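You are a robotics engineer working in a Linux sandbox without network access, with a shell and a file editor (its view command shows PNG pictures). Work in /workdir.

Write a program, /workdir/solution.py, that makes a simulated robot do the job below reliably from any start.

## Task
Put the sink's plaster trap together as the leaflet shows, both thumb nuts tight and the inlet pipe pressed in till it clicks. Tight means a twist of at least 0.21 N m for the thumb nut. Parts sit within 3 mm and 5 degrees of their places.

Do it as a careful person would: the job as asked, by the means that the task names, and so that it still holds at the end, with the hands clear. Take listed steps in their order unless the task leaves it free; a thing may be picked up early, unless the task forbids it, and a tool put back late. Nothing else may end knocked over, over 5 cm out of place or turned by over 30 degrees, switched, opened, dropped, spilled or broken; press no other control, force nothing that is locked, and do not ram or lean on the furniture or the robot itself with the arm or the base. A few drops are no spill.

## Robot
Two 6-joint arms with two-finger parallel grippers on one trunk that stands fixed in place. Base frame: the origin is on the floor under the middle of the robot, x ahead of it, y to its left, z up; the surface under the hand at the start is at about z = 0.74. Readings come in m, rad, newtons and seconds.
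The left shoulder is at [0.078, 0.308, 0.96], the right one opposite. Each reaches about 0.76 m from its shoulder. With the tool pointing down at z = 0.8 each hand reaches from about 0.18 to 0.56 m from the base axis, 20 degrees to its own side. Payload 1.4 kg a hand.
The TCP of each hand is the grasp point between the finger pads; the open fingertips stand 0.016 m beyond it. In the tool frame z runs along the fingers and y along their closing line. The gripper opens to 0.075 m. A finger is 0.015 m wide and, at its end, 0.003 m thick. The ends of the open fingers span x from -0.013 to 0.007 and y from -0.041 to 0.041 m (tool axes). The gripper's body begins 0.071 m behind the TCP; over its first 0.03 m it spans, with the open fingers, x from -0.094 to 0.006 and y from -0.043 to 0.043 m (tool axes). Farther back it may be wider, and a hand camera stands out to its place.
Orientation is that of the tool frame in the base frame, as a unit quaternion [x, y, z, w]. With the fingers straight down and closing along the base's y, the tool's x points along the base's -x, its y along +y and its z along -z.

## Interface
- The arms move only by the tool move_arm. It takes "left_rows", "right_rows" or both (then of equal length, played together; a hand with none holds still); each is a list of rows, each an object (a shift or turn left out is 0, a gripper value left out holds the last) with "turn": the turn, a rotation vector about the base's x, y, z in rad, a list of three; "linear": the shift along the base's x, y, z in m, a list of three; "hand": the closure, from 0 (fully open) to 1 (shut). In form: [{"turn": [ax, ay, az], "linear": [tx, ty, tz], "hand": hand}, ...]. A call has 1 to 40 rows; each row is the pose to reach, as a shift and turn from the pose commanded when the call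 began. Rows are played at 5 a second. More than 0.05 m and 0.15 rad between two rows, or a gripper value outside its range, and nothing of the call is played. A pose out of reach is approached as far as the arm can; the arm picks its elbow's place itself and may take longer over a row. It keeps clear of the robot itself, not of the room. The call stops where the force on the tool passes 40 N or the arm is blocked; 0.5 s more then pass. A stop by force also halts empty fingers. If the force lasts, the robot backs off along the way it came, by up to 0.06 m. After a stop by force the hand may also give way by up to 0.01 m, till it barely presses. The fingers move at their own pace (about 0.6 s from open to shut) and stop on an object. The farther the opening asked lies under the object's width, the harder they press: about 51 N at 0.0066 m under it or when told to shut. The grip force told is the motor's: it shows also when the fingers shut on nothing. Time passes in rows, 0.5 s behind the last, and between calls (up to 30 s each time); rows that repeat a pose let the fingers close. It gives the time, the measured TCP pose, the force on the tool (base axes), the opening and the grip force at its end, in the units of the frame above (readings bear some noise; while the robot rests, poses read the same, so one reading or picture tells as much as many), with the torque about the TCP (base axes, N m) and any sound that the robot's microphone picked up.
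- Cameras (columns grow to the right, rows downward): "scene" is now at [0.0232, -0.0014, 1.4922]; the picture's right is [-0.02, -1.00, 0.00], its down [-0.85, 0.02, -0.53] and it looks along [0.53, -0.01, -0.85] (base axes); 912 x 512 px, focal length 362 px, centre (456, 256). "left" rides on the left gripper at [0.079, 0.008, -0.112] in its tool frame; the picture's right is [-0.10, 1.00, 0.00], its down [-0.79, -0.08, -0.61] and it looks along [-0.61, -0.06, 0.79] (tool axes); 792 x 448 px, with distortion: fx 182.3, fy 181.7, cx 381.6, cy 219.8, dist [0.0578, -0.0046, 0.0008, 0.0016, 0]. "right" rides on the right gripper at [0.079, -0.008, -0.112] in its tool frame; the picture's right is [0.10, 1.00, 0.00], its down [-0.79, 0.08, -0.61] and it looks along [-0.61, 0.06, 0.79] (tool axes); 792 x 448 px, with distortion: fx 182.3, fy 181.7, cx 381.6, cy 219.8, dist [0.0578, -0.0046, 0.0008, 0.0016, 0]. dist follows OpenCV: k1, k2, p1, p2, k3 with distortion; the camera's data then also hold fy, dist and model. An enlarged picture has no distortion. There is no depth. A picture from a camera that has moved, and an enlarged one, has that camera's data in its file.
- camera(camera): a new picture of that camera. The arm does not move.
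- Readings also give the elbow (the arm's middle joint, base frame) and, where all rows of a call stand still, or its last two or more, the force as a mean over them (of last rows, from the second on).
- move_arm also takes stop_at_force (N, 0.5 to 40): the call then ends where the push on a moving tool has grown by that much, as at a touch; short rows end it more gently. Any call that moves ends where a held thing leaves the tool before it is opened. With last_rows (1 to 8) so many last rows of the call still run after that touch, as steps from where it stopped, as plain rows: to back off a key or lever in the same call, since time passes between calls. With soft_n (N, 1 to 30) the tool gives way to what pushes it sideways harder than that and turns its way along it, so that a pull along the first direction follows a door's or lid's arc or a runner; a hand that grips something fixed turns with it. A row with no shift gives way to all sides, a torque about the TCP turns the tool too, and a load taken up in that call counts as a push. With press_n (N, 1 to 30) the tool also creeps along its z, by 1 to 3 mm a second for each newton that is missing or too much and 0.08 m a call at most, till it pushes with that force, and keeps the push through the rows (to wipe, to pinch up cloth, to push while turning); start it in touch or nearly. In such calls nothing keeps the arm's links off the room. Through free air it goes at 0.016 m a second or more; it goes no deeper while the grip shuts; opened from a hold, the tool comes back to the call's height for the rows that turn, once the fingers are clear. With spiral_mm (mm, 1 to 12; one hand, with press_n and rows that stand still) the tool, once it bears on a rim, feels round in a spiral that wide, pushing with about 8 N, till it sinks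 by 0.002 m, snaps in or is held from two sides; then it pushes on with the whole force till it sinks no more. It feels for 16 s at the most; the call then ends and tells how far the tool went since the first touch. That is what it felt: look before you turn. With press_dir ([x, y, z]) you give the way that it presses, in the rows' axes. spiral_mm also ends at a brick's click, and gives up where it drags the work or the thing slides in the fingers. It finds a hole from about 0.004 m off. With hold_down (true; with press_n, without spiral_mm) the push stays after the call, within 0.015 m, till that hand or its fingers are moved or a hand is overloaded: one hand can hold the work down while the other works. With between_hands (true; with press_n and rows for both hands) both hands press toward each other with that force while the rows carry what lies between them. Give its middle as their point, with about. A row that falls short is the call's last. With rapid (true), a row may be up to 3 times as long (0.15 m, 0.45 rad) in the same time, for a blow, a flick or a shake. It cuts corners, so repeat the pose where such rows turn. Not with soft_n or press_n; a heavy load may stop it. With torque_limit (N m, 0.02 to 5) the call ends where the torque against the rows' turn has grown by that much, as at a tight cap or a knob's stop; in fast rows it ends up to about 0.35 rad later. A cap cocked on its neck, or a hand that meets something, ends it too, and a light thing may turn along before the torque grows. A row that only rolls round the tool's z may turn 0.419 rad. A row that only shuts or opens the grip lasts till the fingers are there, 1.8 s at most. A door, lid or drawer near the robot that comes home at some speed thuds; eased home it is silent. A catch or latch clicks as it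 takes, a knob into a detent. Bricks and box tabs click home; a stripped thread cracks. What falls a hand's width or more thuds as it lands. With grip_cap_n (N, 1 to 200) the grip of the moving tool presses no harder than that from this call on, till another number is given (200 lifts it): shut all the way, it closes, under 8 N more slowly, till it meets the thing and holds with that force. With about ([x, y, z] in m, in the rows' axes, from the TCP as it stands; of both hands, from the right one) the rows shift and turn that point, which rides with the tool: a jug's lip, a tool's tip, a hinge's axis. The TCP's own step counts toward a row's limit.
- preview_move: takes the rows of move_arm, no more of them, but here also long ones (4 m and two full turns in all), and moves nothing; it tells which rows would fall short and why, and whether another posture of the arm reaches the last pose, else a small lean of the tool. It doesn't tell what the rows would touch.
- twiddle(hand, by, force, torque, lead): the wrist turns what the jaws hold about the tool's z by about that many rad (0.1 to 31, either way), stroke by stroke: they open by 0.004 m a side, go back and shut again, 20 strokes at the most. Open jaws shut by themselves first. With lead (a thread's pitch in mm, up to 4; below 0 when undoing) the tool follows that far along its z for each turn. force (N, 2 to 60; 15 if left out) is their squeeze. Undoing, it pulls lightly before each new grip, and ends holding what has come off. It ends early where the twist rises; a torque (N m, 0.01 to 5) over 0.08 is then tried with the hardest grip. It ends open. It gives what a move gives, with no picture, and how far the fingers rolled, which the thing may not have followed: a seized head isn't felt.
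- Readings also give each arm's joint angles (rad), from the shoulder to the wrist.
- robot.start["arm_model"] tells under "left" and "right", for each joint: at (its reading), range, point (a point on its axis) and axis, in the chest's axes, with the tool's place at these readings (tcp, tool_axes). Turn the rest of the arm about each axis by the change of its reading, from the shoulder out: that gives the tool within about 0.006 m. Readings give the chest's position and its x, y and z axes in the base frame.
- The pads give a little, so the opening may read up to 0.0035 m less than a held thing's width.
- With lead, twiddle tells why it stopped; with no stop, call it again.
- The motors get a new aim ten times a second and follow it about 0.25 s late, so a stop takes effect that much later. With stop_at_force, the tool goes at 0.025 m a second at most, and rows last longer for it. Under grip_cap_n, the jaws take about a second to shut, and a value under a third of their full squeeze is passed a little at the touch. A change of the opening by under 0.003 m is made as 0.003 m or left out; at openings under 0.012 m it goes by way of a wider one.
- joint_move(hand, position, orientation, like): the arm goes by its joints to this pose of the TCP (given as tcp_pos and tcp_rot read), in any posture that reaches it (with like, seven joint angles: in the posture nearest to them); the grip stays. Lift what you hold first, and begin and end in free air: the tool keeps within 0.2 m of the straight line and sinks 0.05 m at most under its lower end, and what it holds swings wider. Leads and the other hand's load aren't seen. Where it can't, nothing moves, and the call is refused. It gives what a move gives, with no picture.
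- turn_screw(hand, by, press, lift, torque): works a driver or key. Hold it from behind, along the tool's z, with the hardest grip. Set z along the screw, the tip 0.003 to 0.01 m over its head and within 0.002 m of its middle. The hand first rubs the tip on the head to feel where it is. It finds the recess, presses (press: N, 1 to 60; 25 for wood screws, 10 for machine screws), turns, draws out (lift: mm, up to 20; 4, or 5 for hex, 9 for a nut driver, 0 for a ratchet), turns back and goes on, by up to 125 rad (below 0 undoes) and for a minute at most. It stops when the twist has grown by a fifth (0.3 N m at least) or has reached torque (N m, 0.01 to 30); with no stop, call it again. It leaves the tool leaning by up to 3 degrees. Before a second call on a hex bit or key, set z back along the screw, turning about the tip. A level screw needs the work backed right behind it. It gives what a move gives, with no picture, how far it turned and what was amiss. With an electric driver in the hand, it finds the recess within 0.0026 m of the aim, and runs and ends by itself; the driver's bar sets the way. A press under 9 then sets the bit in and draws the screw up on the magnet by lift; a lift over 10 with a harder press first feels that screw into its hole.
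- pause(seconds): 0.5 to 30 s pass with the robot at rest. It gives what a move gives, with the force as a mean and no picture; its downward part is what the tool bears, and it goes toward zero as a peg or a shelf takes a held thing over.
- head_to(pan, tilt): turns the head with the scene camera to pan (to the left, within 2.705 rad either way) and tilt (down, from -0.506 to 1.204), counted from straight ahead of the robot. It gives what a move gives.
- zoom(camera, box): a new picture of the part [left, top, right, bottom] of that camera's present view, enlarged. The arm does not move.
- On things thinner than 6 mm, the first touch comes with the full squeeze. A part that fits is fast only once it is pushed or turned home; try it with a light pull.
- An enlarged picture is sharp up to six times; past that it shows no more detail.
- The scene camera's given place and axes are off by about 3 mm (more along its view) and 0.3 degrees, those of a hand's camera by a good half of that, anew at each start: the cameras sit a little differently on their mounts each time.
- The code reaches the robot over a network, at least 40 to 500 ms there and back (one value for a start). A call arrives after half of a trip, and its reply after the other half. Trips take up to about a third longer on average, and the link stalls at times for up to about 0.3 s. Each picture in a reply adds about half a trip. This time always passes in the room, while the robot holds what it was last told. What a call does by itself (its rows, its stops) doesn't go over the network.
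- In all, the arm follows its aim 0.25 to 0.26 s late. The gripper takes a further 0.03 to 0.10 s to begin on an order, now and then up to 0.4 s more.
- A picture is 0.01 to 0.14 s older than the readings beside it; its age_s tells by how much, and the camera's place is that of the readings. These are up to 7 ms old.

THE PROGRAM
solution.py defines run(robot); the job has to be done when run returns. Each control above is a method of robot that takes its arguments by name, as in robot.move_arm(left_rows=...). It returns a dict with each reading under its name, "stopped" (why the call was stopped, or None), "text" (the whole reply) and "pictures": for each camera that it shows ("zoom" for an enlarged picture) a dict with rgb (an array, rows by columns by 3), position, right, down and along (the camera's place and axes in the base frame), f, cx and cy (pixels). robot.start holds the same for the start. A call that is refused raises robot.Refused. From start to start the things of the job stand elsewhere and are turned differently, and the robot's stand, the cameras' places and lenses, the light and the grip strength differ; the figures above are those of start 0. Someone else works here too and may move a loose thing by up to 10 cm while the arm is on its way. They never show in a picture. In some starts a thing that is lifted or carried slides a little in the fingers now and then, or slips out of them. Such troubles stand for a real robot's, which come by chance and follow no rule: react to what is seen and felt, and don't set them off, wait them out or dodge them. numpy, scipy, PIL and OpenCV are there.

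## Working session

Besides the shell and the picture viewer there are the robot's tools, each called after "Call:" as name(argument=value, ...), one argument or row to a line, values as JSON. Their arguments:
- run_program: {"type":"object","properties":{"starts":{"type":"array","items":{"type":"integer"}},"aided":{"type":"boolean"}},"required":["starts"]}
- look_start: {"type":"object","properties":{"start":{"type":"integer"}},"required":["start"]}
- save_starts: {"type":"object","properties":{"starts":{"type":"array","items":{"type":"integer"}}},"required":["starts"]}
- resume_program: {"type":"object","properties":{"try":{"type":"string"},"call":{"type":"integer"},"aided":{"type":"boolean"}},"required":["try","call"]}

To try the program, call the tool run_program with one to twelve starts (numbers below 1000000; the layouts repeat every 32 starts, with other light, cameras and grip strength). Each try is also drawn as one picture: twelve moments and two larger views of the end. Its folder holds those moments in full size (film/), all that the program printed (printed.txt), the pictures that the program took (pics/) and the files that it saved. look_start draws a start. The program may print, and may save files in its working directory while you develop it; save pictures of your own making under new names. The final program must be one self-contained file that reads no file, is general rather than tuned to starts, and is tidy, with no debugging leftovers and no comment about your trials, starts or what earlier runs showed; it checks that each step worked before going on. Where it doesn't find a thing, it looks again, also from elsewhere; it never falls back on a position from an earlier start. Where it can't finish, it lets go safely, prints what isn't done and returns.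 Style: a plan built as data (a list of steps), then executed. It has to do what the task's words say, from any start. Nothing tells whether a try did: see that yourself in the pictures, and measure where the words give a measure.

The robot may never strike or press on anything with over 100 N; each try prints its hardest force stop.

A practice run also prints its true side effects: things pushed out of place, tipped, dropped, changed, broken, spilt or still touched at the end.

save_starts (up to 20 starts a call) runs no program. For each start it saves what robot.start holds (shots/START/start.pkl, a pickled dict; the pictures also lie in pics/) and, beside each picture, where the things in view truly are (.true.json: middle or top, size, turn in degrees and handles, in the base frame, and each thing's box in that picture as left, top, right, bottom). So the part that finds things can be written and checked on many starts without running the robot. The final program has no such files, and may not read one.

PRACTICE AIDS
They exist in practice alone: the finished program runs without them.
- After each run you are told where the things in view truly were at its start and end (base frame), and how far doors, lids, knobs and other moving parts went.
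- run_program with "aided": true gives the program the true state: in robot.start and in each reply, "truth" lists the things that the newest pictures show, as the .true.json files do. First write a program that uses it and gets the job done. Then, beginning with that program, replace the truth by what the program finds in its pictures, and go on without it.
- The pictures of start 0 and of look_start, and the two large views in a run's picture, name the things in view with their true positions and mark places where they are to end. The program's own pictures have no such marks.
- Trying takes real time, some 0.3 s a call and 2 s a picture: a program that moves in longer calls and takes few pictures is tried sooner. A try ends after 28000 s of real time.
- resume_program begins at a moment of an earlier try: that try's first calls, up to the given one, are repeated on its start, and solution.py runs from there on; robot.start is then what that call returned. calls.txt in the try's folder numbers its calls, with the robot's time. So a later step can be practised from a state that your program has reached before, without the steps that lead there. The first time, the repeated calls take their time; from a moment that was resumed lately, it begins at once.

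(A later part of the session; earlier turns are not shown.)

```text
truly, at the start (base frame, m): trap tank middle [0.57, 0.105, 0.792], turned -85.0 degrees; tall blue weir middle [0.5, 0.3, 0.784], turned -90.0 degrees; middle yellow weir middle [0.5, 0.26, 0.779], turned -90.0 degrees; low green weir middle [0.5, 0.34, 0.774], turned -90.0 degrees; strainer basket middle [0.617, -0.087, 0.778], turned -120.0 degrees; trap lid middle [0.378, 0.111, 0.753], turned -83.0 degrees; thumb nut middle [0.367, -0.144, 0.748], turned 64.0 degrees; thumb nut middle [0.388, -0.062, 0.748], turned 125.0 degrees; inlet pipe middle [0.508, -0.092, 0.759], turned 27.0 degrees; yellow pot middle [0.4, 0.502, 0.754], turned -78.0 degrees; brown mailer right inner wall middle [0.411, 0.584, 0.741], turned to 0.0 degrees (shut 90.0, open 0.0); brown mailer right front ear middle [0.338, 0.649, 0.741], turned to -0.0 degrees (shut 90.0, open 0.0); brown mailer right wall top middle [0.411, 0.612, 0.741], turned to 0.0 degrees (shut 90.0, open 0.0); plaster tablet middle [0.485, 0.498, 0.75], turned -4.0 degrees; brown mailer right outer wall middle [0.411, 0.641, 0.741], turned to -0.0 degrees (shut 90.0, open 0.0); brown mailer right back ear middle [0.484, 0.649, 0.741], turned to 0.0 degrees (shut 90.0, open 0.0)
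truly, at the end (base frame, m): trap tank middle [0.412, 0.053, 0.792], turned -58.0 degrees; tall blue weir middle [0.39, 0.089, 0.782], turned -58.0 degrees; middle yellow weir middle [0.412, 0.054, 0.777], turned -58.0 degrees; low green weir middle [0.434, 0.019, 0.772], turned -58.0 degrees; strainer basket middle [0.372, 0.118, 0.782], turned -29.0 degrees; trap lid middle [0.405, 0.064, 0.837], turned -58.0 degrees; thumb nut middle [0.351, 0.031, 0.837], turned 179.0 degrees; thumb nut middle [0.46, 0.098, 0.837], turned -54.0 degrees; inlet pipe middle [0.372, 0.117, 0.858], turned -89.0 degrees; yellow pot middle [0.4, 0.502, 0.754], turned -78.0 degrees; brown mailer right front ear middle [0.338, 0.649, 0.741], turned to -0.0 degrees (shut 90.0, open 0.0); brown mailer right inner wall middle [0.411, 0.584, 0.741], turned to 0.0 degrees (shut 90.0, open 0.0); brown mailer right wall top middle [0.411, 0.612, 0.741], turned to 0.0 degrees (shut 90.0, open 0.0); brown mailer right outer wall middle [0.411, 0.641, 0.741], turned to -0.0 degrees (shut 90.0, open 0.0); plaster tablet middle [0.485, 0.498, 0.75], turned -4.0 degrees; brown mailer front wall middle [0.336, 0.77, 0.741], turned to 0.0 degrees (shut 90.0, open 0.0)
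truly, parts that move: brown mailer right inner wall turns from 90 (shut) to 0 (open) degrees: 0 at the start, 0 to 0 on the way, 0 at the end; brown mailer right front ear turns from 90 (shut) to 0 (open) degrees: -0 at the start, -0 to -0 on the way, -0 at the end; brown mailer right wall top turns from 90 (shut) to 0 (open) degrees: 0 at the start, 0 to 0 on the way, 0 at the end; brown mailer right outer wall turns from 90 (shut) to 0 (open) degrees: -0 at the start, -0 to -0 on the way, -0 at the end; brown mailer right back ear turns from 90 (shut) to 0 (open) degrees: 0 at the start, 0 to 0 on the way, 0 at the end; brown mailer front wall turns from 90 (shut) to 0 (open) degrees: 0 at the start, 0 to 0 on the way, 0 at the end; brown mailer right lid wing turns from 90 (shut) to 0 (open) degrees: 0 at the start, 0 to 0 on the way, 0 at the end
Done: slide the green weir into its slots.
Done: slide the yellow weir into its slots.
Done: slide the blue weir into its slots.
Done: stand the basket in its ring.
Done: put the lid on.
Done: run the first nut down.
Done: run the second nut down and tighten it.
Done: tighten the first nut.
Done: press the inlet pipe in.
The trap is put together.

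start 377: the program ran to its end; ended at 1440 s after 694 calls; force stops 0; side effects: none; picture: runs/055_start377/film.png
truly, at the start (base frame, m): trap tank middle [0.572, 0.08, 0.792], turned -93.0 degrees; tall blue weir middle [0.5, 0.25, 0.784], turned -90.0 degrees; middle yellow weir middle [0.5, 0.21, 0.779], turned -90.0 degrees; low green weir middle [0.5, 0.29, 0.774], turned -90.0 degrees; strainer basket middle [0.586, -0.153, 0.778], turned 42.0 degrees; trap lid middle [0.38, 0.07, 0.753], turned -83.0 degrees; thumb nut middle [0.401, -0.112, 0.748], turned 75.0 degrees; thumb nut middle [0.394, -0.17, 0.748], turned -38.0 degrees; inlet pipe middle [0.465, -0.111, 0.759], turned 102.0 degrees; yellow pot middle [0.4, 0.452, 0.754], turned -78.0 degrees; brown mailer right front ear middle [0.338, 0.599, 0.741], turned to -0.0 degrees (shut 90.0, open 0.0); brown mailer right inner wall middle [0.411, 0.534, 0.741], turned to 0.0 degrees (shut 90.0, open 0.0); brown mailer right wall top middle [0.411, 0.562, 0.741], turned to 0.0 degrees (shut 90.0, open 0.0); brown mailer right outer wall middle [0.411, 0.591, 0.741], turned to -0.0 degrees (shut 90.0, open 0.0); plaster tablet middle [0.485, 0.448, 0.75], turned -4.0 degrees; brown mailer right back ear middle [0.484, 0.599, 0.741], turned to 0.0 degrees (shut 90.0, open 0.0)
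truly, at the end (base frame, m): trap tank middle [0.381, 0.197, 0.792], turned -79.0 degrees; tall blue weir middle [0.373, 0.238, 0.782], turned -79.0 degrees; middle yellow weir middle [0.381, 0.198, 0.777], turned -79.0 degrees; low green weir middle [0.389, 0.158, 0.772], turned -79.0 degrees; strainer basket middle [0.367, 0.272, 0.782], turned 113.0 degrees; trap lid middle [0.38, 0.21, 0.837], turned -79.0 degrees; thumb nut middle [0.442, 0.223, 0.837], turned -79.0 degrees; thumb nut middle [0.316, 0.199, 0.837], turned 104.0 degrees; inlet pipe middle [0.368, 0.271, 0.858], turned -4.0 degrees; yellow pot middle [0.4, 0.452, 0.754], turned -78.0 degrees; brown mailer right front ear middle [0.338, 0.599, 0.741], turned to -0.0 degrees (shut 90.0, open 0.0); brown mailer right inner wall middle [0.411, 0.534, 0.741], turned to 0.0 degrees (shut 90.0, open 0.0); brown mailer right wall top middle [0.411, 0.562, 0.741], turned to 0.0 degrees (shut 90.0, open 0.0); brown mailer right outer wall middle [0.411, 0.591, 0.741], turned to -0.0 degrees (shut 90.0, open 0.0); plaster tablet middle [0.485, 0.448, 0.75], turned -4.0 degrees; brown mailer front wall middle [0.336, 0.72, 0.741], turned to 0.0 degrees (shut 90.0, open 0.0)
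truly, parts that move: brown mailer right front ear turns from 90 (shut) to 0 (open) degrees: -0 at the start, -0 to -0 on the way, -0 at the end; brown mailer right inner wall turns from 90 (shut) to 0 (open) degrees: 0 at the start, 0 to 0 on the way, 0 at the end; brown mailer right wall top turns from 90 (shut) to 0 (open) degrees: 0 at the start, 0 to 0 on the way, 0 at the end; brown mailer right outer wall turns from 90 (shut) to 0 (open) degrees: -0 at the start, -0 to -0 on the way, -0 at the end; brown mailer right back ear turns from 90 (shut) to 0 (open) degrees: 0 at the start, 0 to 0 on the way, 0 at the end; brown mailer front wall turns from 90 (shut) to 0 (open) degrees: 0 at the start, 0 to 0 on the way, 0 at the end; brown mailer right lid wing turns from 90 (shut) to 0 (open) degrees: 0 at the start, 0 to 0 on the way, 0 at the end
Done: slide the green weir into its slots.
Done: slide the blue weir into its slots.
Done: slide the yellow weir into its slots.
Done: stand the basket in its ring.
Done: put the lid on.
Done: run the first nut down.
Done: run the second nut down and tighten it.
Done: tighten the first nut.
Done: press the inlet pipe in.
The trap is put together.

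start 378: the program ran to its end; ended at 1247 s after 721 calls; force stops 0; side effects: none; picture: runs/055_start378/film.png
truly, at the start (base frame, m): trap tank middle [0.524, -0.042, 0.792], turned -90.0 degrees; tall blue weir middle [0.45, 0.15, 0.784], turned -90.0 degrees; middle yellow weir middle [0.45, 0.11, 0.779], turned -90.0 degrees; low green weir middle [0.45, 0.19, 0.774], turned -90.0 degrees; strainer basket middle [0.435, -0.256, 0.778], turned -93.0 degrees; trap lid middle [0.332, -0.023, 0.753], turned -80.0 degrees; thumb nut middle [0.394, -0.188, 0.748], turned -16.0 degrees; thumb nut middle [0.329, -0.185, 0.748], turned 123.0 degrees; inlet pipe middle [0.526, -0.274, 0.759], turned -117.0 degrees; yellow pot middle [0.35, 0.352, 0.754], turned -78.0 degrees; plaster tablet middle [0.435, 0.348, 0.75], turned -4.0 degrees
truly, at the end (base frame, m): trap tank middle [0.336, -0.072, 0.792], turned -111.0 degrees; tall blue weir middle [0.351, -0.034, 0.782], turned -111.0 degrees; middle yellow weir middle [0.336, -0.072, 0.777], turned -111.0 degrees; low green weir middle [0.322, -0.111, 0.772], turned -111.0 degrees; strainer basket middle [0.362, -0.001, 0.782], turned -56.0 degrees; trap lid middle [0.34, -0.06, 0.837], turned -111.0 degrees; thumb nut middle [0.4, -0.083, 0.837], turned 88.0 degrees; thumb nut middle [0.281, -0.037, 0.837], turned 151.0 degrees; inlet pipe middle [0.362, -0.002, 0.858], turned -51.0 degrees; brown mailer right front ear middle [0.288, 0.499, 0.741], turned to -0.0 degrees (shut 90.0, open 0.0); brown mailer right wall top middle [0.361, 0.462, 0.741], turned to 0.0 degrees (shut 90.0, open 0.0); yellow pot middle [0.35, 0.352, 0.754], turned -78.0 degrees; brown mailer right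 inner wall middle [0.361, 0.434, 0.741], turned to 0.0 degrees (shut 90.0, open 0.0); brown mailer right outer wall middle [0.361, 0.491, 0.741], turned to -0.0 degrees (shut 90.0, open 0.0); brown mailer front wall middle [0.287, 0.62, 0.741], turned to 0.0 degrees (shut 90.0, open 0.0); brown mailer middle [0.361, 0.62, 0.741], turned -90.0 degrees
truly, parts that move: brown mailer right front ear turns from 90 (shut) to 0 (open) degrees: -0 at the start, -0 to -0 on the way, -0 at the end; brown mailer right wall top turns from 90 (shut) to 0 (open) degrees: 0 at the start, 0 to 0 on the way, 0 at the end; brown mailer right outer wall turns from 90 (shut) to 0 (open) degrees: -0 at the start, -0 to -0 on the way, -0 at the end; brown mailer right inner wall turns from 90 (shut) to 0 (open) degrees: 0 at the start, 0 to 0 on the way, 0 at the end; brown mailer front wall turns from 90 (shut) to 0 (open) degrees: 0 at the start, 0 to 0 on the way, 0 at the end; brown mailer right back ear turns from 90 (shut) to 0 (open) degrees: 0 at the start, 0 to 0 on the way, 0 at the end; brown mailer right lid wing turns from 90 (shut) to 0 (open) degrees: 0 at the start, 0 to 0 on the way, 0 at the end
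Done: slide the green weir into its slots.
Done: slide the blue weir into its slots.
Done: slide the yellow weir into its slots.
Done: stand the basket in its ring.
Done: put the lid on.
Trying again: the first nut is out of sight.
Trying again: the right arm finds no free way.
Trying again: there is no room to put the first nut down.
Done: run the first nut down.
Done: run the second nut down and tighten it.
Done: tighten the first nut.
Done: press the inlet pipe in.
The trap is put together.

start 379: the program ran to its end; ended at 1388 s after 758 calls; force stops 0; side effects: none; picture: runs/055_start379/film.png
truly, at the start (base frame, m): trap tank middle [0.505, -0.085, 0.792], turned -179.0 degrees; tall blue weir middle [0.7, 0.0, 0.784], turned 180.0 degrees; middle yellow weir middle [0.66, 0.0, 0.779], turned 180.0 degrees; low green weir middle [0.74, 0.0, 0.774], turned 180.0 degrees; strainer basket middle [0.308, 0.171, 0.778], turned 51.0 degrees; trap lid middle [0.504, 0.125, 0.753], turned -1.0 degrees; thumb nut middle [0.358, 0.056, 0.748], turned 23.0 degrees; thumb nut middle [0.263, 0.064, 0.748], turned 42.0 degrees; inlet pipe middle [0.344, -0.127, 0.759], turned 32.0 degrees; trap leaflet middle [0.537, -0.303, 0.873], turned -178.0 degrees
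truly, at the end (base frame, m): trap tank middle [0.339, -0.021, 0.792], turned -150.0 degrees; tall blue weir middle [0.375, 0.0, 0.782], turned -150.0 degrees; middle yellow weir middle [0.34, -0.021, 0.777], turned -150.0 degrees; low green weir middle [0.304, -0.042, 0.772], turned -150.0 degrees; strainer basket middle [0.405, 0.017, 0.782], turned 37.0 degrees; trap lid middle [0.352, -0.014, 0.837], turned -150.0 degrees; thumb nut middle [0.383, -0.07, 0.837], turned -38.0 degrees; thumb nut middle [0.319, 0.041, 0.837], turned -32.0 degrees; inlet pipe middle [0.405, 0.017, 0.858], turned -165.0 degrees; trap leaflet middle [0.537, -0.303, 0.873], turned -178.0 degrees
truly, parts that move: brown mailer right inner wall turns from 90 (shut) to 0 (open) degrees: 0 at the start, 0 to 0 on the way, 0 at the end; brown mailer right wall top turns from 90 (shut) to 0 (open) degrees: 0 at the start, 0 to 0 on the way, 0 at the end; brown mailer right back ear turns from 90 (shut) to 0 (open) degrees: 0 at the start, 0 to 0 on the way, 0 at the end; brown mailer right lid wing turns from 90 (shut) to 0 (open) degrees: 0 at the start, 0 to 0 on the way, 0 at the end; brown mailer right outer wall turns from 90 (shut) to 0 (open) degrees: -0 at the start, -0 to -0 on the way, -0 at the end; brown mailer right front ear turns from 90 (shut) to 0 (open) degrees: -0 at the start, -0 to -0 on the way, -0 at the end
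Done: slide the yellow weir into its slots.
Done: slide the blue weir into its slots.
Done: slide the green weir into its slots.
Done: stand the basket in its ring.
Done: put the lid on.
Done: run the first nut down.
Trying again: the left arm finds no free way.
Trying again: the second nut is not where it was.
Done: run the second nut down and tighten it.
Done: tighten the first nut.
Done: press the inlet pipe in.
The trap is put together.

start 380: the program ran to its end; ended at 1410 s after 711 calls; force stops 0; side effects: none; picture: runs/055_start380/film.png
truly, at the start (base frame, m): trap tank middle [0.631, -0.011, 0.792], turned -95.0 degrees; tall blue weir middle [0.55, 0.2, 0.784], turned -90.0 degrees; middle yellow weir middle [0.55, 0.16, 0.779], turned -90.0 degrees; low green weir middle [0.55, 0.24, 0.774], turned -90.0 degrees; strainer basket middle [0.547, -0.242, 0.778], turned 134.0 degrees; trap lid middle [0.438, 0.001, 0.753], turned -96.0 degrees; thumb nut middle [0.358, -0.141, 0.748], turned 155.0 degrees; thumb nut middle [0.523, -0.174, 0.748], turned -94.0 degrees; inlet pipe middle [0.393, -0.246, 0.759], turned -160.0 degrees; yellow pot middle [0.45, 0.402, 0.754], turned -78.0 degrees; brown mailer right front ear middle [0.388, 0.549, 0.741], turned to -0.0 degrees (shut 90.0, open 0.0); brown mailer right inner wall middle [0.461, 0.484, 0.741], turned to 0.0 degrees (shut 90.0, open 0.0); brown mailer right wall top middle [0.461, 0.512, 0.741], turned to 0.0 degrees (shut 90.0, open 0.0); brown mailer right outer wall middle [0.461, 0.541, 0.741], turned to -0.0 degrees (shut 90.0, open 0.0); plaster tablet middle [0.535, 0.398, 0.75], turned -4.0 degrees; brown mailer front wall middle [0.386, 0.67, 0.741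], turned to 0.0 degrees (shut 90.0, open 0.0)
truly, at the end (base frame, m): trap tank middle [0.397, 0.224, 0.792], turned -95.0 degrees; tall blue weir middle [0.401, 0.265, 0.782], turned -95.0 degrees; middle yellow weir middle [0.397, 0.224, 0.777], turned -95.0 degrees; low green weir middle [0.393, 0.183, 0.772], turned -95.0 degrees; strainer basket middle [0.404, 0.3, 0.782], turned -176.0 degrees; trap lid middle [0.398, 0.237, 0.837], turned -95.0 degrees; thumb nut middle [0.335, 0.243, 0.837], turned -38.0 degrees; thumb nut middle [0.462, 0.231, 0.837], turned -72.0 degrees; inlet pipe middle [0.403, 0.299, 0.858], turned 41.0 degrees; brown mailer right front ear middle [0.388, 0.549, 0.741], turned to -0.0 degrees (shut 90.0, open 0.0); yellow pot middle [0.45, 0.402, 0.754], turned -78.0 degrees; brown mailer right inner wall middle [0.461, 0.484, 0.741], turned to 0.0 degrees (shut 90.0, open 0.0); brown mailer right wall top middle [0.461, 0.512, 0.741], turned to 0.0 degrees (shut 90.0, open 0.0); brown mailer right outer wall middle [0.461, 0.541, 0.741], turned to -0.0 degrees (shut 90.0, open 0.0); brown mailer front wall middle [0.386, 0.67, 0.741], turned to 0.0 degrees (shut 90.0, open 0.0)
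truly, parts that move: brown mailer right front ear turns from 90 (shut) to 0 (open) degrees: -0 at the start, -0 to -0 on the way, -0 at the end; brown mailer right inner wall turns from 90 (shut) to 0 (open) degrees: 0 at the start, 0 to 0 on the way, 0 at the end; brown mailer right wall top turns from 90 (shut) to 0 (open) degrees: 0 at the start, 0 to 0 on the way, 0 at the end; brown mailer right outer wall turns from 90 (shut) to 0 (open) degrees: -0 at the start, -0 to -0 on the way, -0 at the end; brown mailer front wall turns from 90 (shut) to 0 (open) degrees: 0 at the start, 0 to 0 on the way, 0 at the end; brown mailer right back ear turns from 90 (shut) to 0 (open) degrees: 0 at the start, 0 to 0 on the way, 0 at the end; brown mailer right lid wing turns from 90 (shut) to 0 (open) degrees: 0 at the start, 0 to 0 on the way, 0 at the end
Done: slide the green weir into its slots.
Done: slide the blue weir into its slots.
Done: slide the yellow weir into its slots.
Done: stand the basket in its ring.
Done: put the lid on.
Done: run the first nut down.
Done: run the second nut down and tighten it.
Done: tighten the first nut.
Done: press the inlet pipe in.
The trap is put together.

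start 381: the program ran to its end; ended at 1322 s after 688 calls; force stops 0; side effects: none; picture: runs/055_start381/film.png
truly, at the start (base frame, m): trap tank middle [0.523, 0.01, 0.792], turned -94.0 degrees; tall blue weir middle [0.45, 0.2, 0.784], turned -90.0 degrees; middle yellow weir middle [0.45, 0.16, 0.779], turned -90.0 degrees; low green weir middle [0.45, 0.24, 0.774], turned -90.0 degrees; strainer basket middle [0.53, -0.162, 0.778], turned 14.0 degrees; trap lid middle [0.33, 0.034, 0.753], turned -97.0 degrees; thumb nut middle [0.347, -0.199, 0.748], turned -33.0 degrees; thumb nut middle [0.278, -0.144, 0.748], turned -123.0 degrees; inlet pipe middle [0.429, -0.196, 0.759], turned 143.0 degrees; yellow pot middle [0.35, 0.402, 0.754], turned -78.0 degrees; brown mailer right inner wall middle [0.361, 0.484, 0.741], turned to 0.0 degrees (shut 90.0, open 0.0); brown mailer right front ear middle [0.288, 0.549, 0.741], turned to -0.0 degrees (shut 90.0, open 0.0); brown mailer right wall top middle [0.361, 0.512, 0.741], turned to 0.0 degrees (shut 90.0, open 0.0); brown mailer right outer wall middle [0.361, 0.541, 0.741], turned to -0.0 degrees (shut 90.0, open 0.0); plaster tablet middle [0.435, 0.398, 0.75], turned -4.0 degrees; brown mailer right back ear middle [0.434, 0.549, 0.741], turned to 0.0 degrees (shut 90.0, open 0.0)
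truly, at the end (base frame, m): trap tank middle [0.347, -0.043, 0.792], turned -144.0 degrees; tall blue weir middle [0.38, -0.018, 0.782], turned -144.0 degrees; middle yellow weir middle [0.348, -0.043, 0.777], turned -144.0 degrees; low green weir middle [0.314, -0.067, 0.772], turned -144.0 degrees; strainer basket middle [0.408, 0.001, 0.782], turned 36.0 degrees; trap lid middle [0.357, -0.034, 0.837], turned -144.0 degrees; thumb nut middle [0.396, -0.087, 0.837], turned 87.0 degrees; thumb nut middle [0.321, 0.017, 0.837], turned -82.0 degrees; inlet pipe middle [0.408, 0.002, 0.858], turned -114.0 degrees; brown mailer right front ear middle [0.288, 0.549, 0.741], turned to -0.0 degrees (shut 90.0, open 0.0); yellow pot middle [0.35, 0.402, 0.754], turned -78.0 degrees; brown mailer right inner wall middle [0.361, 0.484, 0.741], turned to 0.0 degrees (shut 90.0, open 0.0); brown mailer right wall top middle [0.361, 0.512, 0.741], turned to 0.0 degrees (shut 90.0, open 0.0); brown mailer right outer wall middle [0.361, 0.541, 0.741], turned to -0.0 degrees (shut 90.0, open 0.0); brown mailer front wall middle [0.287, 0.67, 0.741], turned to 0.0 degrees (shut 90.0, open 0.0); plaster tablet middle [0.435, 0.398, 0.75], turned -4.0 degrees
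truly, parts that move: brown mailer right inner wall turns from 90 (shut) to 0 (open) degrees: 0 at the start, 0 to 0 on the way, 0 at the end; brown mailer right front ear turns from 90 (shut) to 0 (open) degrees: -0 at the start, -0 to -0 on the way, -0 at the end; brown mailer right wall top turns from 90 (shut) to 0 (open) degrees: 0 at the start, 0 to 0 on the way, 0 at the end; brown mailer right outer wall turns from 90 (shut) to 0 (open) degrees: -0 at the start, -0 to -0 on the way, -0 at the end; brown mailer right back ear turns from 90 (shut) to 0 (open) degrees: 0 at the start, 0 to 0 on the way, 0 at the end; brown mailer front wall turns from 90 (shut) to 0 (open) degrees: 0 at the start, 0 to 0 on the way, 0 at the end; brown mailer right lid wing turns from 90 (shut) to 0 (open) degrees: 0 at the start, 0 to 0 on the way, 0 at the end
Done: slide the green weir into its slots.
Done: slide the blue weir into its slots.
Done: slide the yellow weir into its slots.
Done: stand the basket in its ring.
Done: put the lid on.
Trying again: the left arm finds no free way.
Done: run the first nut down.
Done: run the second nut down and tighten it.
Done: tighten the first nut.
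Done: press the inlet pipe in.
The trap is put together.

start 382: the program ran to its end; ended at 1457 s after 736 calls; force stops 0; side effects: none; picture: runs/055_start382/film.png
truly, at the start (base frame, m): trap tank middle [0.626, -0.051, 0.792], turned -92.0 degrees; tall blue weir middle [0.55, 0.15, 0.784], turned -90.0 degrees; middle yellow weir middle [0.55, 0.11, 0.779], turned -90.0 degrees; low green weir middle [0.55, 0.19, 0.774], turned -90.0 degrees; strainer basket middle [0.653, -0.287, 0.778], turned 51.0 degrees; trap lid middle [0.426, -0.046, 0.753], turned -95.0 degrees; thumb nut middle [0.392, -0.293, 0.748], turned 27.0 degrees; thumb nut middle [0.426, -0.239, 0.748], turned 49.0 degrees; inlet pipe middle [0.5, -0.25, 0.759], turned -21.0 degrees; brown mailer right front ear middle [0.388, 0.499, 0.741], turned to -0.0 degrees (shut 90.0, open 0.0); yellow pot middle [0.45, 0.352, 0.754], turned -78.0 degrees; brown mailer right inner wall middle [0.461, 0.434, 0.741], turned to 0.0 degrees (shut 90.0, open 0.0); brown mailer right wall top middle [0.461, 0.462, 0.741], turned to 0.0 degrees (shut 90.0, open 0.0); brown mailer right outer wall middle [0.461, 0.491, 0.741], turned to -0.0 degrees (shut 90.0, open 0.0); brown mailer front wall middle [0.387, 0.62, 0.741], turned to 0.0 degrees (shut 90.0, open 0.0); plaster tablet middle [0.535, 0.348, 0.75], turned -4.0 degrees
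truly, at the end (base frame, m): trap tank middle [0.431, 0.194, 0.792], turned -92.0 degrees; tall blue weir middle [0.433, 0.235, 0.782], turned -93.0 degrees; middle yellow weir middle [0.431, 0.193, 0.777], turned -93.0 degrees; low green weir middle [0.429, 0.153, 0.772], turned -92.0 degrees; strainer basket middle [0.433, 0.269, 0.782], turned 138.0 degrees; trap lid middle [0.43, 0.207, 0.837], turned -92.0 degrees; thumb nut middle [0.367, 0.21, 0.837], turned 142.0 degrees; thumb nut middle [0.495, 0.204, 0.837], turned 89.0 degrees; inlet pipe middle [0.433, 0.269, 0.858], turned 72.0 degrees; brown mailer right front ear middle [0.388, 0.499, 0.741], turned to -0.0 degrees (shut 90.0, open 0.0); brown mailer front wall middle [0.387, 0.62, 0.741], turned to 0.0 degrees (shut 90.0, open 0.0); yellow pot middle [0.45, 0.352, 0.754], turned -78.0 degrees; brown mailer right wall top middle [0.461, 0.462, 0.741], turned to 0.0 degrees (shut 90.0, open 0.0); brown mailer right outer wall middle [0.461, 0.491, 0.741], turned to -0.0 degrees (shut 90.0, open 0.0); brown mailer right inner wall middle [0.461, 0.434, 0.741], turned to 0.0 degrees (shut 90.0, open 0.0); brown mailer middle [0.461, 0.62, 0.741], turned -90.0 degrees
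truly, parts that move: brown mailer right front ear turns from 90 (shut) to 0 (open) degrees: -0 at the start, -0 to -0 on the way, -0 at the end; brown mailer right inner wall turns from 90 (shut) to 0 (open) degrees: 0 at the start, 0 to 0 on the way, 0 at the end; brown mailer right wall top turns from 90 (shut) to 0 (open) degrees: 0 at the start, 0 to 0 on the way, 0 at the end; brown mailer right outer wall turns from 90 (shut) to 0 (open) degrees: -0 at the start, -0 to -0 on the way, -0 at the end; brown mailer front wall turns from 90 (shut) to 0 (open) degrees: 0 at the start, 0 to 0 on the way, 0 at the end; brown mailer right back ear turns from 90 (shut) to 0 (open) degrees: 0 at the start, 0 to 0 on the way, 0 at the end; brown mailer right lid wing turns from 90 (shut) to 0 (open) degrees: 0 at the start, 0 to 0 on the way, 0 at the end
Done: slide the green weir into its slots.
Done: slide the blue weir into its slots.
Done: slide the yellow weir into its slots.
Done: stand the basket in its ring.
Done: put the lid on.
Done: run the first nut down.
Done: run the second nut down and tighten it.
Done: tighten the first nut.
Done: press the inlet pipe in.
The trap is put together.

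start 383: the program ran to its end; ended at 1291 s after 710 calls; force stops 0; side effects: none; picture: runs/055_start383/film.png
truly, at the start (base frame, m): trap tank middle [0.576, -0.001, 0.792], turned -90.0 degrees; tall blue weir middle [0.5, 0.2, 0.784], turned -90.0 degrees; middle yellow weir middle [0.5, 0.16, 0.779], turned -90.0 degrees; low green weir middle [0.5, 0.24, 0.774], turned -90.0 degrees; strainer basket middle [0.616, -0.228, 0.778], turned 21.0 degrees; trap lid middle [0.381, 0.0, 0.753], turned -88.0 degrees; thumb nut middle [0.411, -0.188, 0.748], turned -102.0 degrees; thumb nut middle [0.507, -0.186, 0.748], turned 52.0 degrees; inlet pipe middle [0.317, -0.195, 0.759], turned 96.0 degrees; yellow pot middle [0.4, 0.402, 0.754], turned -78.0 degrees; brown mailer right front ear middle [0.338, 0.549, 0.741], turned to -0.0 degrees (shut 90.0, open 0.0); brown mailer right inner wall middle [0.411, 0.484, 0.741], turned to 0.0 degrees (shut 90.0, open 0.0); brown mailer right wall top middle [0.411, 0.512, 0.741], turned to 0.0 degrees (shut 90.0, open 0.0); brown mailer right outer wall middle [0.411, 0.541, 0.741], turned to -0.0 degrees (shut 90.0, open 0.0); plaster tablet middle [0.485, 0.398, 0.75], turned -4.0 degrees; brown mailer right back ear middle [0.484, 0.549, 0.741], turned to 0.0 degrees (shut 90.0, open 0.0)
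truly, at the end (base frame, m): trap tank middle [0.37, 0.225, 0.792], turned -92.0 degrees; tall blue weir middle [0.37, 0.266, 0.782], turned -92.0 degrees; middle yellow weir middle [0.369, 0.225, 0.777], turned -92.0 degrees; low green weir middle [0.368, 0.184, 0.772], turned -92.0 degrees; strainer basket middle [0.372, 0.301, 0.782], turned 81.0 degrees; trap lid middle [0.37, 0.239, 0.837], turned -92.0 degrees; thumb nut middle [0.306, 0.241, 0.837], turned -81.0 degrees; thumb nut middle [0.434, 0.236, 0.837], turned 110.0 degrees; inlet pipe middle [0.372, 0.301, 0.858], turned 101.0 degrees; brown mailer right front ear middle [0.338, 0.549, 0.741], turned to -0.0 degrees (shut 90.0, open 0.0); yellow pot middle [0.4, 0.402, 0.754], turned -78.0 degrees; brown mailer right inner wall middle [0.411, 0.484, 0.741], turned to 0.0 degrees (shut 90.0, open 0.0); brown mailer right wall top middle [0.411, 0.512, 0.741], turned to 0.0 degrees (shut 90.0, open 0.0); brown mailer right outer wall middle [0.411, 0.541, 0.741], turned to -0.0 degrees (shut 90.0, open 0.0); brown mailer front wall middle [0.337, 0.67, 0.741], turned to 0.0 degrees (shut 90.0, open 0.0); plaster tablet middle [0.485, 0.398, 0.75], turned -4.0 degrees
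truly, parts that move: brown mailer right front ear turns from 90 (shut) to 0 (open) degrees: -0 at the start, -0 to -0 on the way, -0 at the end; brown mailer right inner wall turns from 90 (shut) to 0 (open) degrees: 0 at the start, 0 to 0 on the way, 0 at the end; brown mailer right wall top turns from 90 (shut) to 0 (open) degrees: 0 at the start, 0 to 0 on the way, 0 at the end; brown mailer right outer wall turns from 90 (shut) to 0 (open) degrees: -0 at the start, -0 to -0 on the way, -0 at the end; brown mailer right back ear turns from 90 (shut) to 0 (open) degrees: 0 at the start, 0 to 0 on the way, 0 at the end; brown mailer front wall turns from 90 (shut) to 0 (open) degrees: 0 at the start, 0 to 0 on the way, 0 at the end; brown mailer right lid wing turns from 90 (shut) to 0 (open) degrees: 0 at the start, 0 to 0 on the way, 0 at the end
Done: slide the green weir into its slots.
Done: slide the blue weir into its slots.
Done: slide the yellow weir into its slots.
Done: stand the basket in its ring.
Done: put the lid on.
Done: run the first nut down.
Done: run the second nut down and tighten it.
Done: tighten the first nut.
Done: press the inlet pipe in.
The trap is put together.

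start 384: the program ran to its end; ended at 1295 s after 715 calls; force stops 0; side effects: none; picture: runs/055_start384/film.png
truly, at the start (base frame, m): trap tank middle [0.561, -0.047, 0.792], turned -87.0 degrees; tall blue weir middle [0.5, 0.15, 0.784], turned -90.0 degrees; middle yellow weir middle [0.5, 0.11, 0.779], turned -90.0 degrees; low green weir middle [0.5, 0.19, 0.774], turned -90.0 degrees; strainer basket middle [0.476, -0.218, 0.778], turned -163.0 degrees; trap lid middle [0.382, -0.042, 0.753], turned -91.0 degrees; thumb nut middle [0.394, -0.247, 0.748], turned -44.0 degrees; thumb nut middle [0.404, -0.185, 0.748], turned -117.0 degrees; inlet pipe middle [0.588, -0.231, 0.759], turned 141.0 degrees; yellow pot middle [0.4, 0.352, 0.754], turned -78.0 degrees; plaster tablet middle [0.485, 0.348, 0.75], turned -4.0 degrees
truly, at the end (base frame, m): trap tank middle [0.429, -0.143, 0.792], turned -153.0 degrees; tall blue weir middle [0.466, -0.124, 0.782], turned -153.0 degrees; middle yellow weir middle [0.429, -0.143, 0.777], turned -153.0 degrees; low green weir middle [0.393, -0.162, 0.772], turned -153.0 degrees; strainer basket middle [0.497, -0.108, 0.782], turned -167.0 degrees; trap lid middle [0.441, -0.136, 0.837], turned -153.0 degrees; thumb nut middle [0.47, -0.194, 0.837], turned 72.0 degrees; thumb nut middle [0.412, -0.08, 0.837], turned -14.0 degrees; inlet pipe middle [0.496, -0.108, 0.858], turned -139.0 degrees; brown mailer right front ear middle [0.338, 0.499, 0.741], turned to -0.0 degrees (shut 90.0, open 0.0); brown mailer front wall middle [0.337, 0.62, 0.741], turned to 0.0 degrees (shut 90.0, open 0.0); yellow pot middle [0.4, 0.352, 0.754], turned -78.0 degrees; brown mailer right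 wall top middle [0.411, 0.462, 0.741], turned to 0.0 degrees (shut 90.0, open 0.0); brown mailer right inner wall middle [0.411, 0.434, 0.741], turned to 0.0 degrees (shut 90.0, open 0.0); brown mailer right outer wall middle [0.411, 0.491, 0.741], turned to -0.0 degrees (shut 90.0, open 0.0); brown mailer middle [0.411, 0.62, 0.741], turned -90.0 degrees
truly, parts that move: brown mailer right front ear turns from 90 (shut) to 0 (open) degrees: -0 at the start, -0 to -0 on the way, -0 at the end; brown mailer right wall top turns from 90 (shut) to 0 (open) degrees: 0 at the start, 0 to 0 on the way, 0 at the end; brown mailer right inner wall turns from 90 (shut) to 0 (open) degrees: 0 at the start, 0 to 0 on the way, 0 at the end; brown mailer right outer wall turns from 90 (shut) to 0 (open) degrees: -0 at the start, -0 to -0 on the way, -0 at the end; brown mailer front wall turns from 90 (shut) to 0 (open) degrees: 0 at the start, 0 to 0 on the way, 0 at the end; brown mailer right back ear turns from 90 (shut) to 0 (open) degrees: 0 at the start, 0 to 0 on the way, 0 at the end; brown mailer right lid wing turns from 90 (shut) to 0 (open) degrees: 0 at the start, 0 to 0 on the way, 0 at the end
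Done: slide the green weir into its slots.
Done: slide the blue weir into its slots.
Done: slide the yellow weir into its slots.
Done: stand the basket in its ring.
Done: put the lid on.
Done: run the first nut down.
Done: run the second nut down and tighten it.
Done: tighten the first nut.
Done: press the inlet pipe in.
The trap is put together.
```

```bash
cd /workdir; python3 - <<'EOF'
import numpy as np
# tank xy, yaw, then blue, yellow, green, basket, lid, nut, nut, pipe (true end positions of run 055)
R={373:[(.353,-.075),-96,(.358,-.035),(.353,-.075),(.349,-.116),(.36,0),(.353,-.062),(.291,-.056),(.418,-.068),(.36,-.001)],
374:[(.427,-.154),-167,(.468,-.145),(.428,-.154),(.388,-.163),(.501,-.137),(.44,-.15),(.426,-.088),(.455,-.213),(.501,-.136)],
375:[(.355,-.052),-138,(.386,-.025),(.355,-.053),(.324,-.079),(.41,-.001),(.365,-.044),(.322,.004),(.408,-.09),(.411,-.002)],
376:[(.412,.053),-58,(.39,.089),(.412,.054),(.434,.019),(.372,.118),(.405,.064),(.351,.031),(.46,.098),(.372,.117)],
377:[(.381,.197),-79,(.373,.238),(.381,.198),(.389,.158),(.367,.272),(.38,.21),(.442,.223),(.316,.199),(.368,.271)],
378:[(.336,-.072),-111,(.351,-.034),(.336,-.072),(.322,-.111),(.362,-.001),(.34,-.06),(.4,-.083),(.281,-.037),(.362,-.002)],
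379:[(.339,-.021),-150,(.375,0),(.34,-.021),(.304,-.042),(.405,.017),(.352,-.014),(.383,-.07),(.319,.041),(.405,.017)],
380:[(.397,.224),-95,(.401,.265),(.397,.224),(.393,.183),(.404,.3),(.398,.237),(.335,.243),(.462,.231),(.403,.299)],
381:[(.347,-.043),-144,(.38,-.018),(.348,-.043),(.314,-.067),(.408,.001),(.357,-.034),(.396,-.087),(.321,.017),(.408,.002)],
382:[(.431,.194),-92,(.433,.235),(.431,.193),(.429,.153),(.433,.269),(.43,.207),(.367,.21),(.495,.204),(.433,.269)],
383:[(.37,.225),-92,(.37,.266),(.369,.225),(.368,.184),(.372,.301),(.37,.239),(.306,.241),(.434,.236),(.372,.301)],
384:[(.429,-.143),-153,(.466,-.124),(.429,-.143),(.393,-.162),(.497,-.108),(.441,-.136),(.47,-.194),(.412,-.08),(.496,-.108)]}
want=np.array([(-41.5,0),(-.5,0),(40.5,0),(-75.5,0),(-13.5,0),(-13.5,64),(-13.5,64),(-75.5,0)])
for s,r in R.items():
    a=np.radians(r[1]);M=np.array([[np.cos(a),np.sin(a)],[-np.sin(a),np.cos(a)]])
    p=(np.array(r[2:])-r[0])@M.T*1000;p[5:7,1]=abs(p[5:7,1])
    print(s,np.linalg.norm(p-want,axis=1).round(1))
EOF
cmp solution.py dev/final_1320.py && echo same
```

```text
373 [1.4 0.5 0.8 0.9 1.5 1.1 0.3 1.4]
374 [0.7 0.5 0.5 0.4 1.  0.7 0.6 1.1]
375 [0.8 1.4 0.9 1.2 1.  0.6 0.5 0.5]
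376 [0.8 0.6 0.6 1.  0.5 0.6 1.  0. ]
377 [0.3 0.5 0.8 1.  1.6 0.9 1.  1.4]
378 [0.8 0.5 1.3 1.2 1.  0.9 0.5 1.2]
379 [0.3 0.6 0.8 0.7 1.3 0.4 0.4 0.7]
380 [0.5 0.5 0.8 0.9 0.5 0.6 0.9 0.6]
381 [0.8 0.7 0.3 0.4 1.4 0.5 0.8 0.6]
382 [0.7 1.5 0.8 0.8 1.6 0.6 1.3 0.8]
383 [1.5 1.1 0.8 0.8 0.7 0.6 0.5 0.8]
384 [0.2 0.5 0.6 1.  0.9 0.1 0.2 0.8]
same
```

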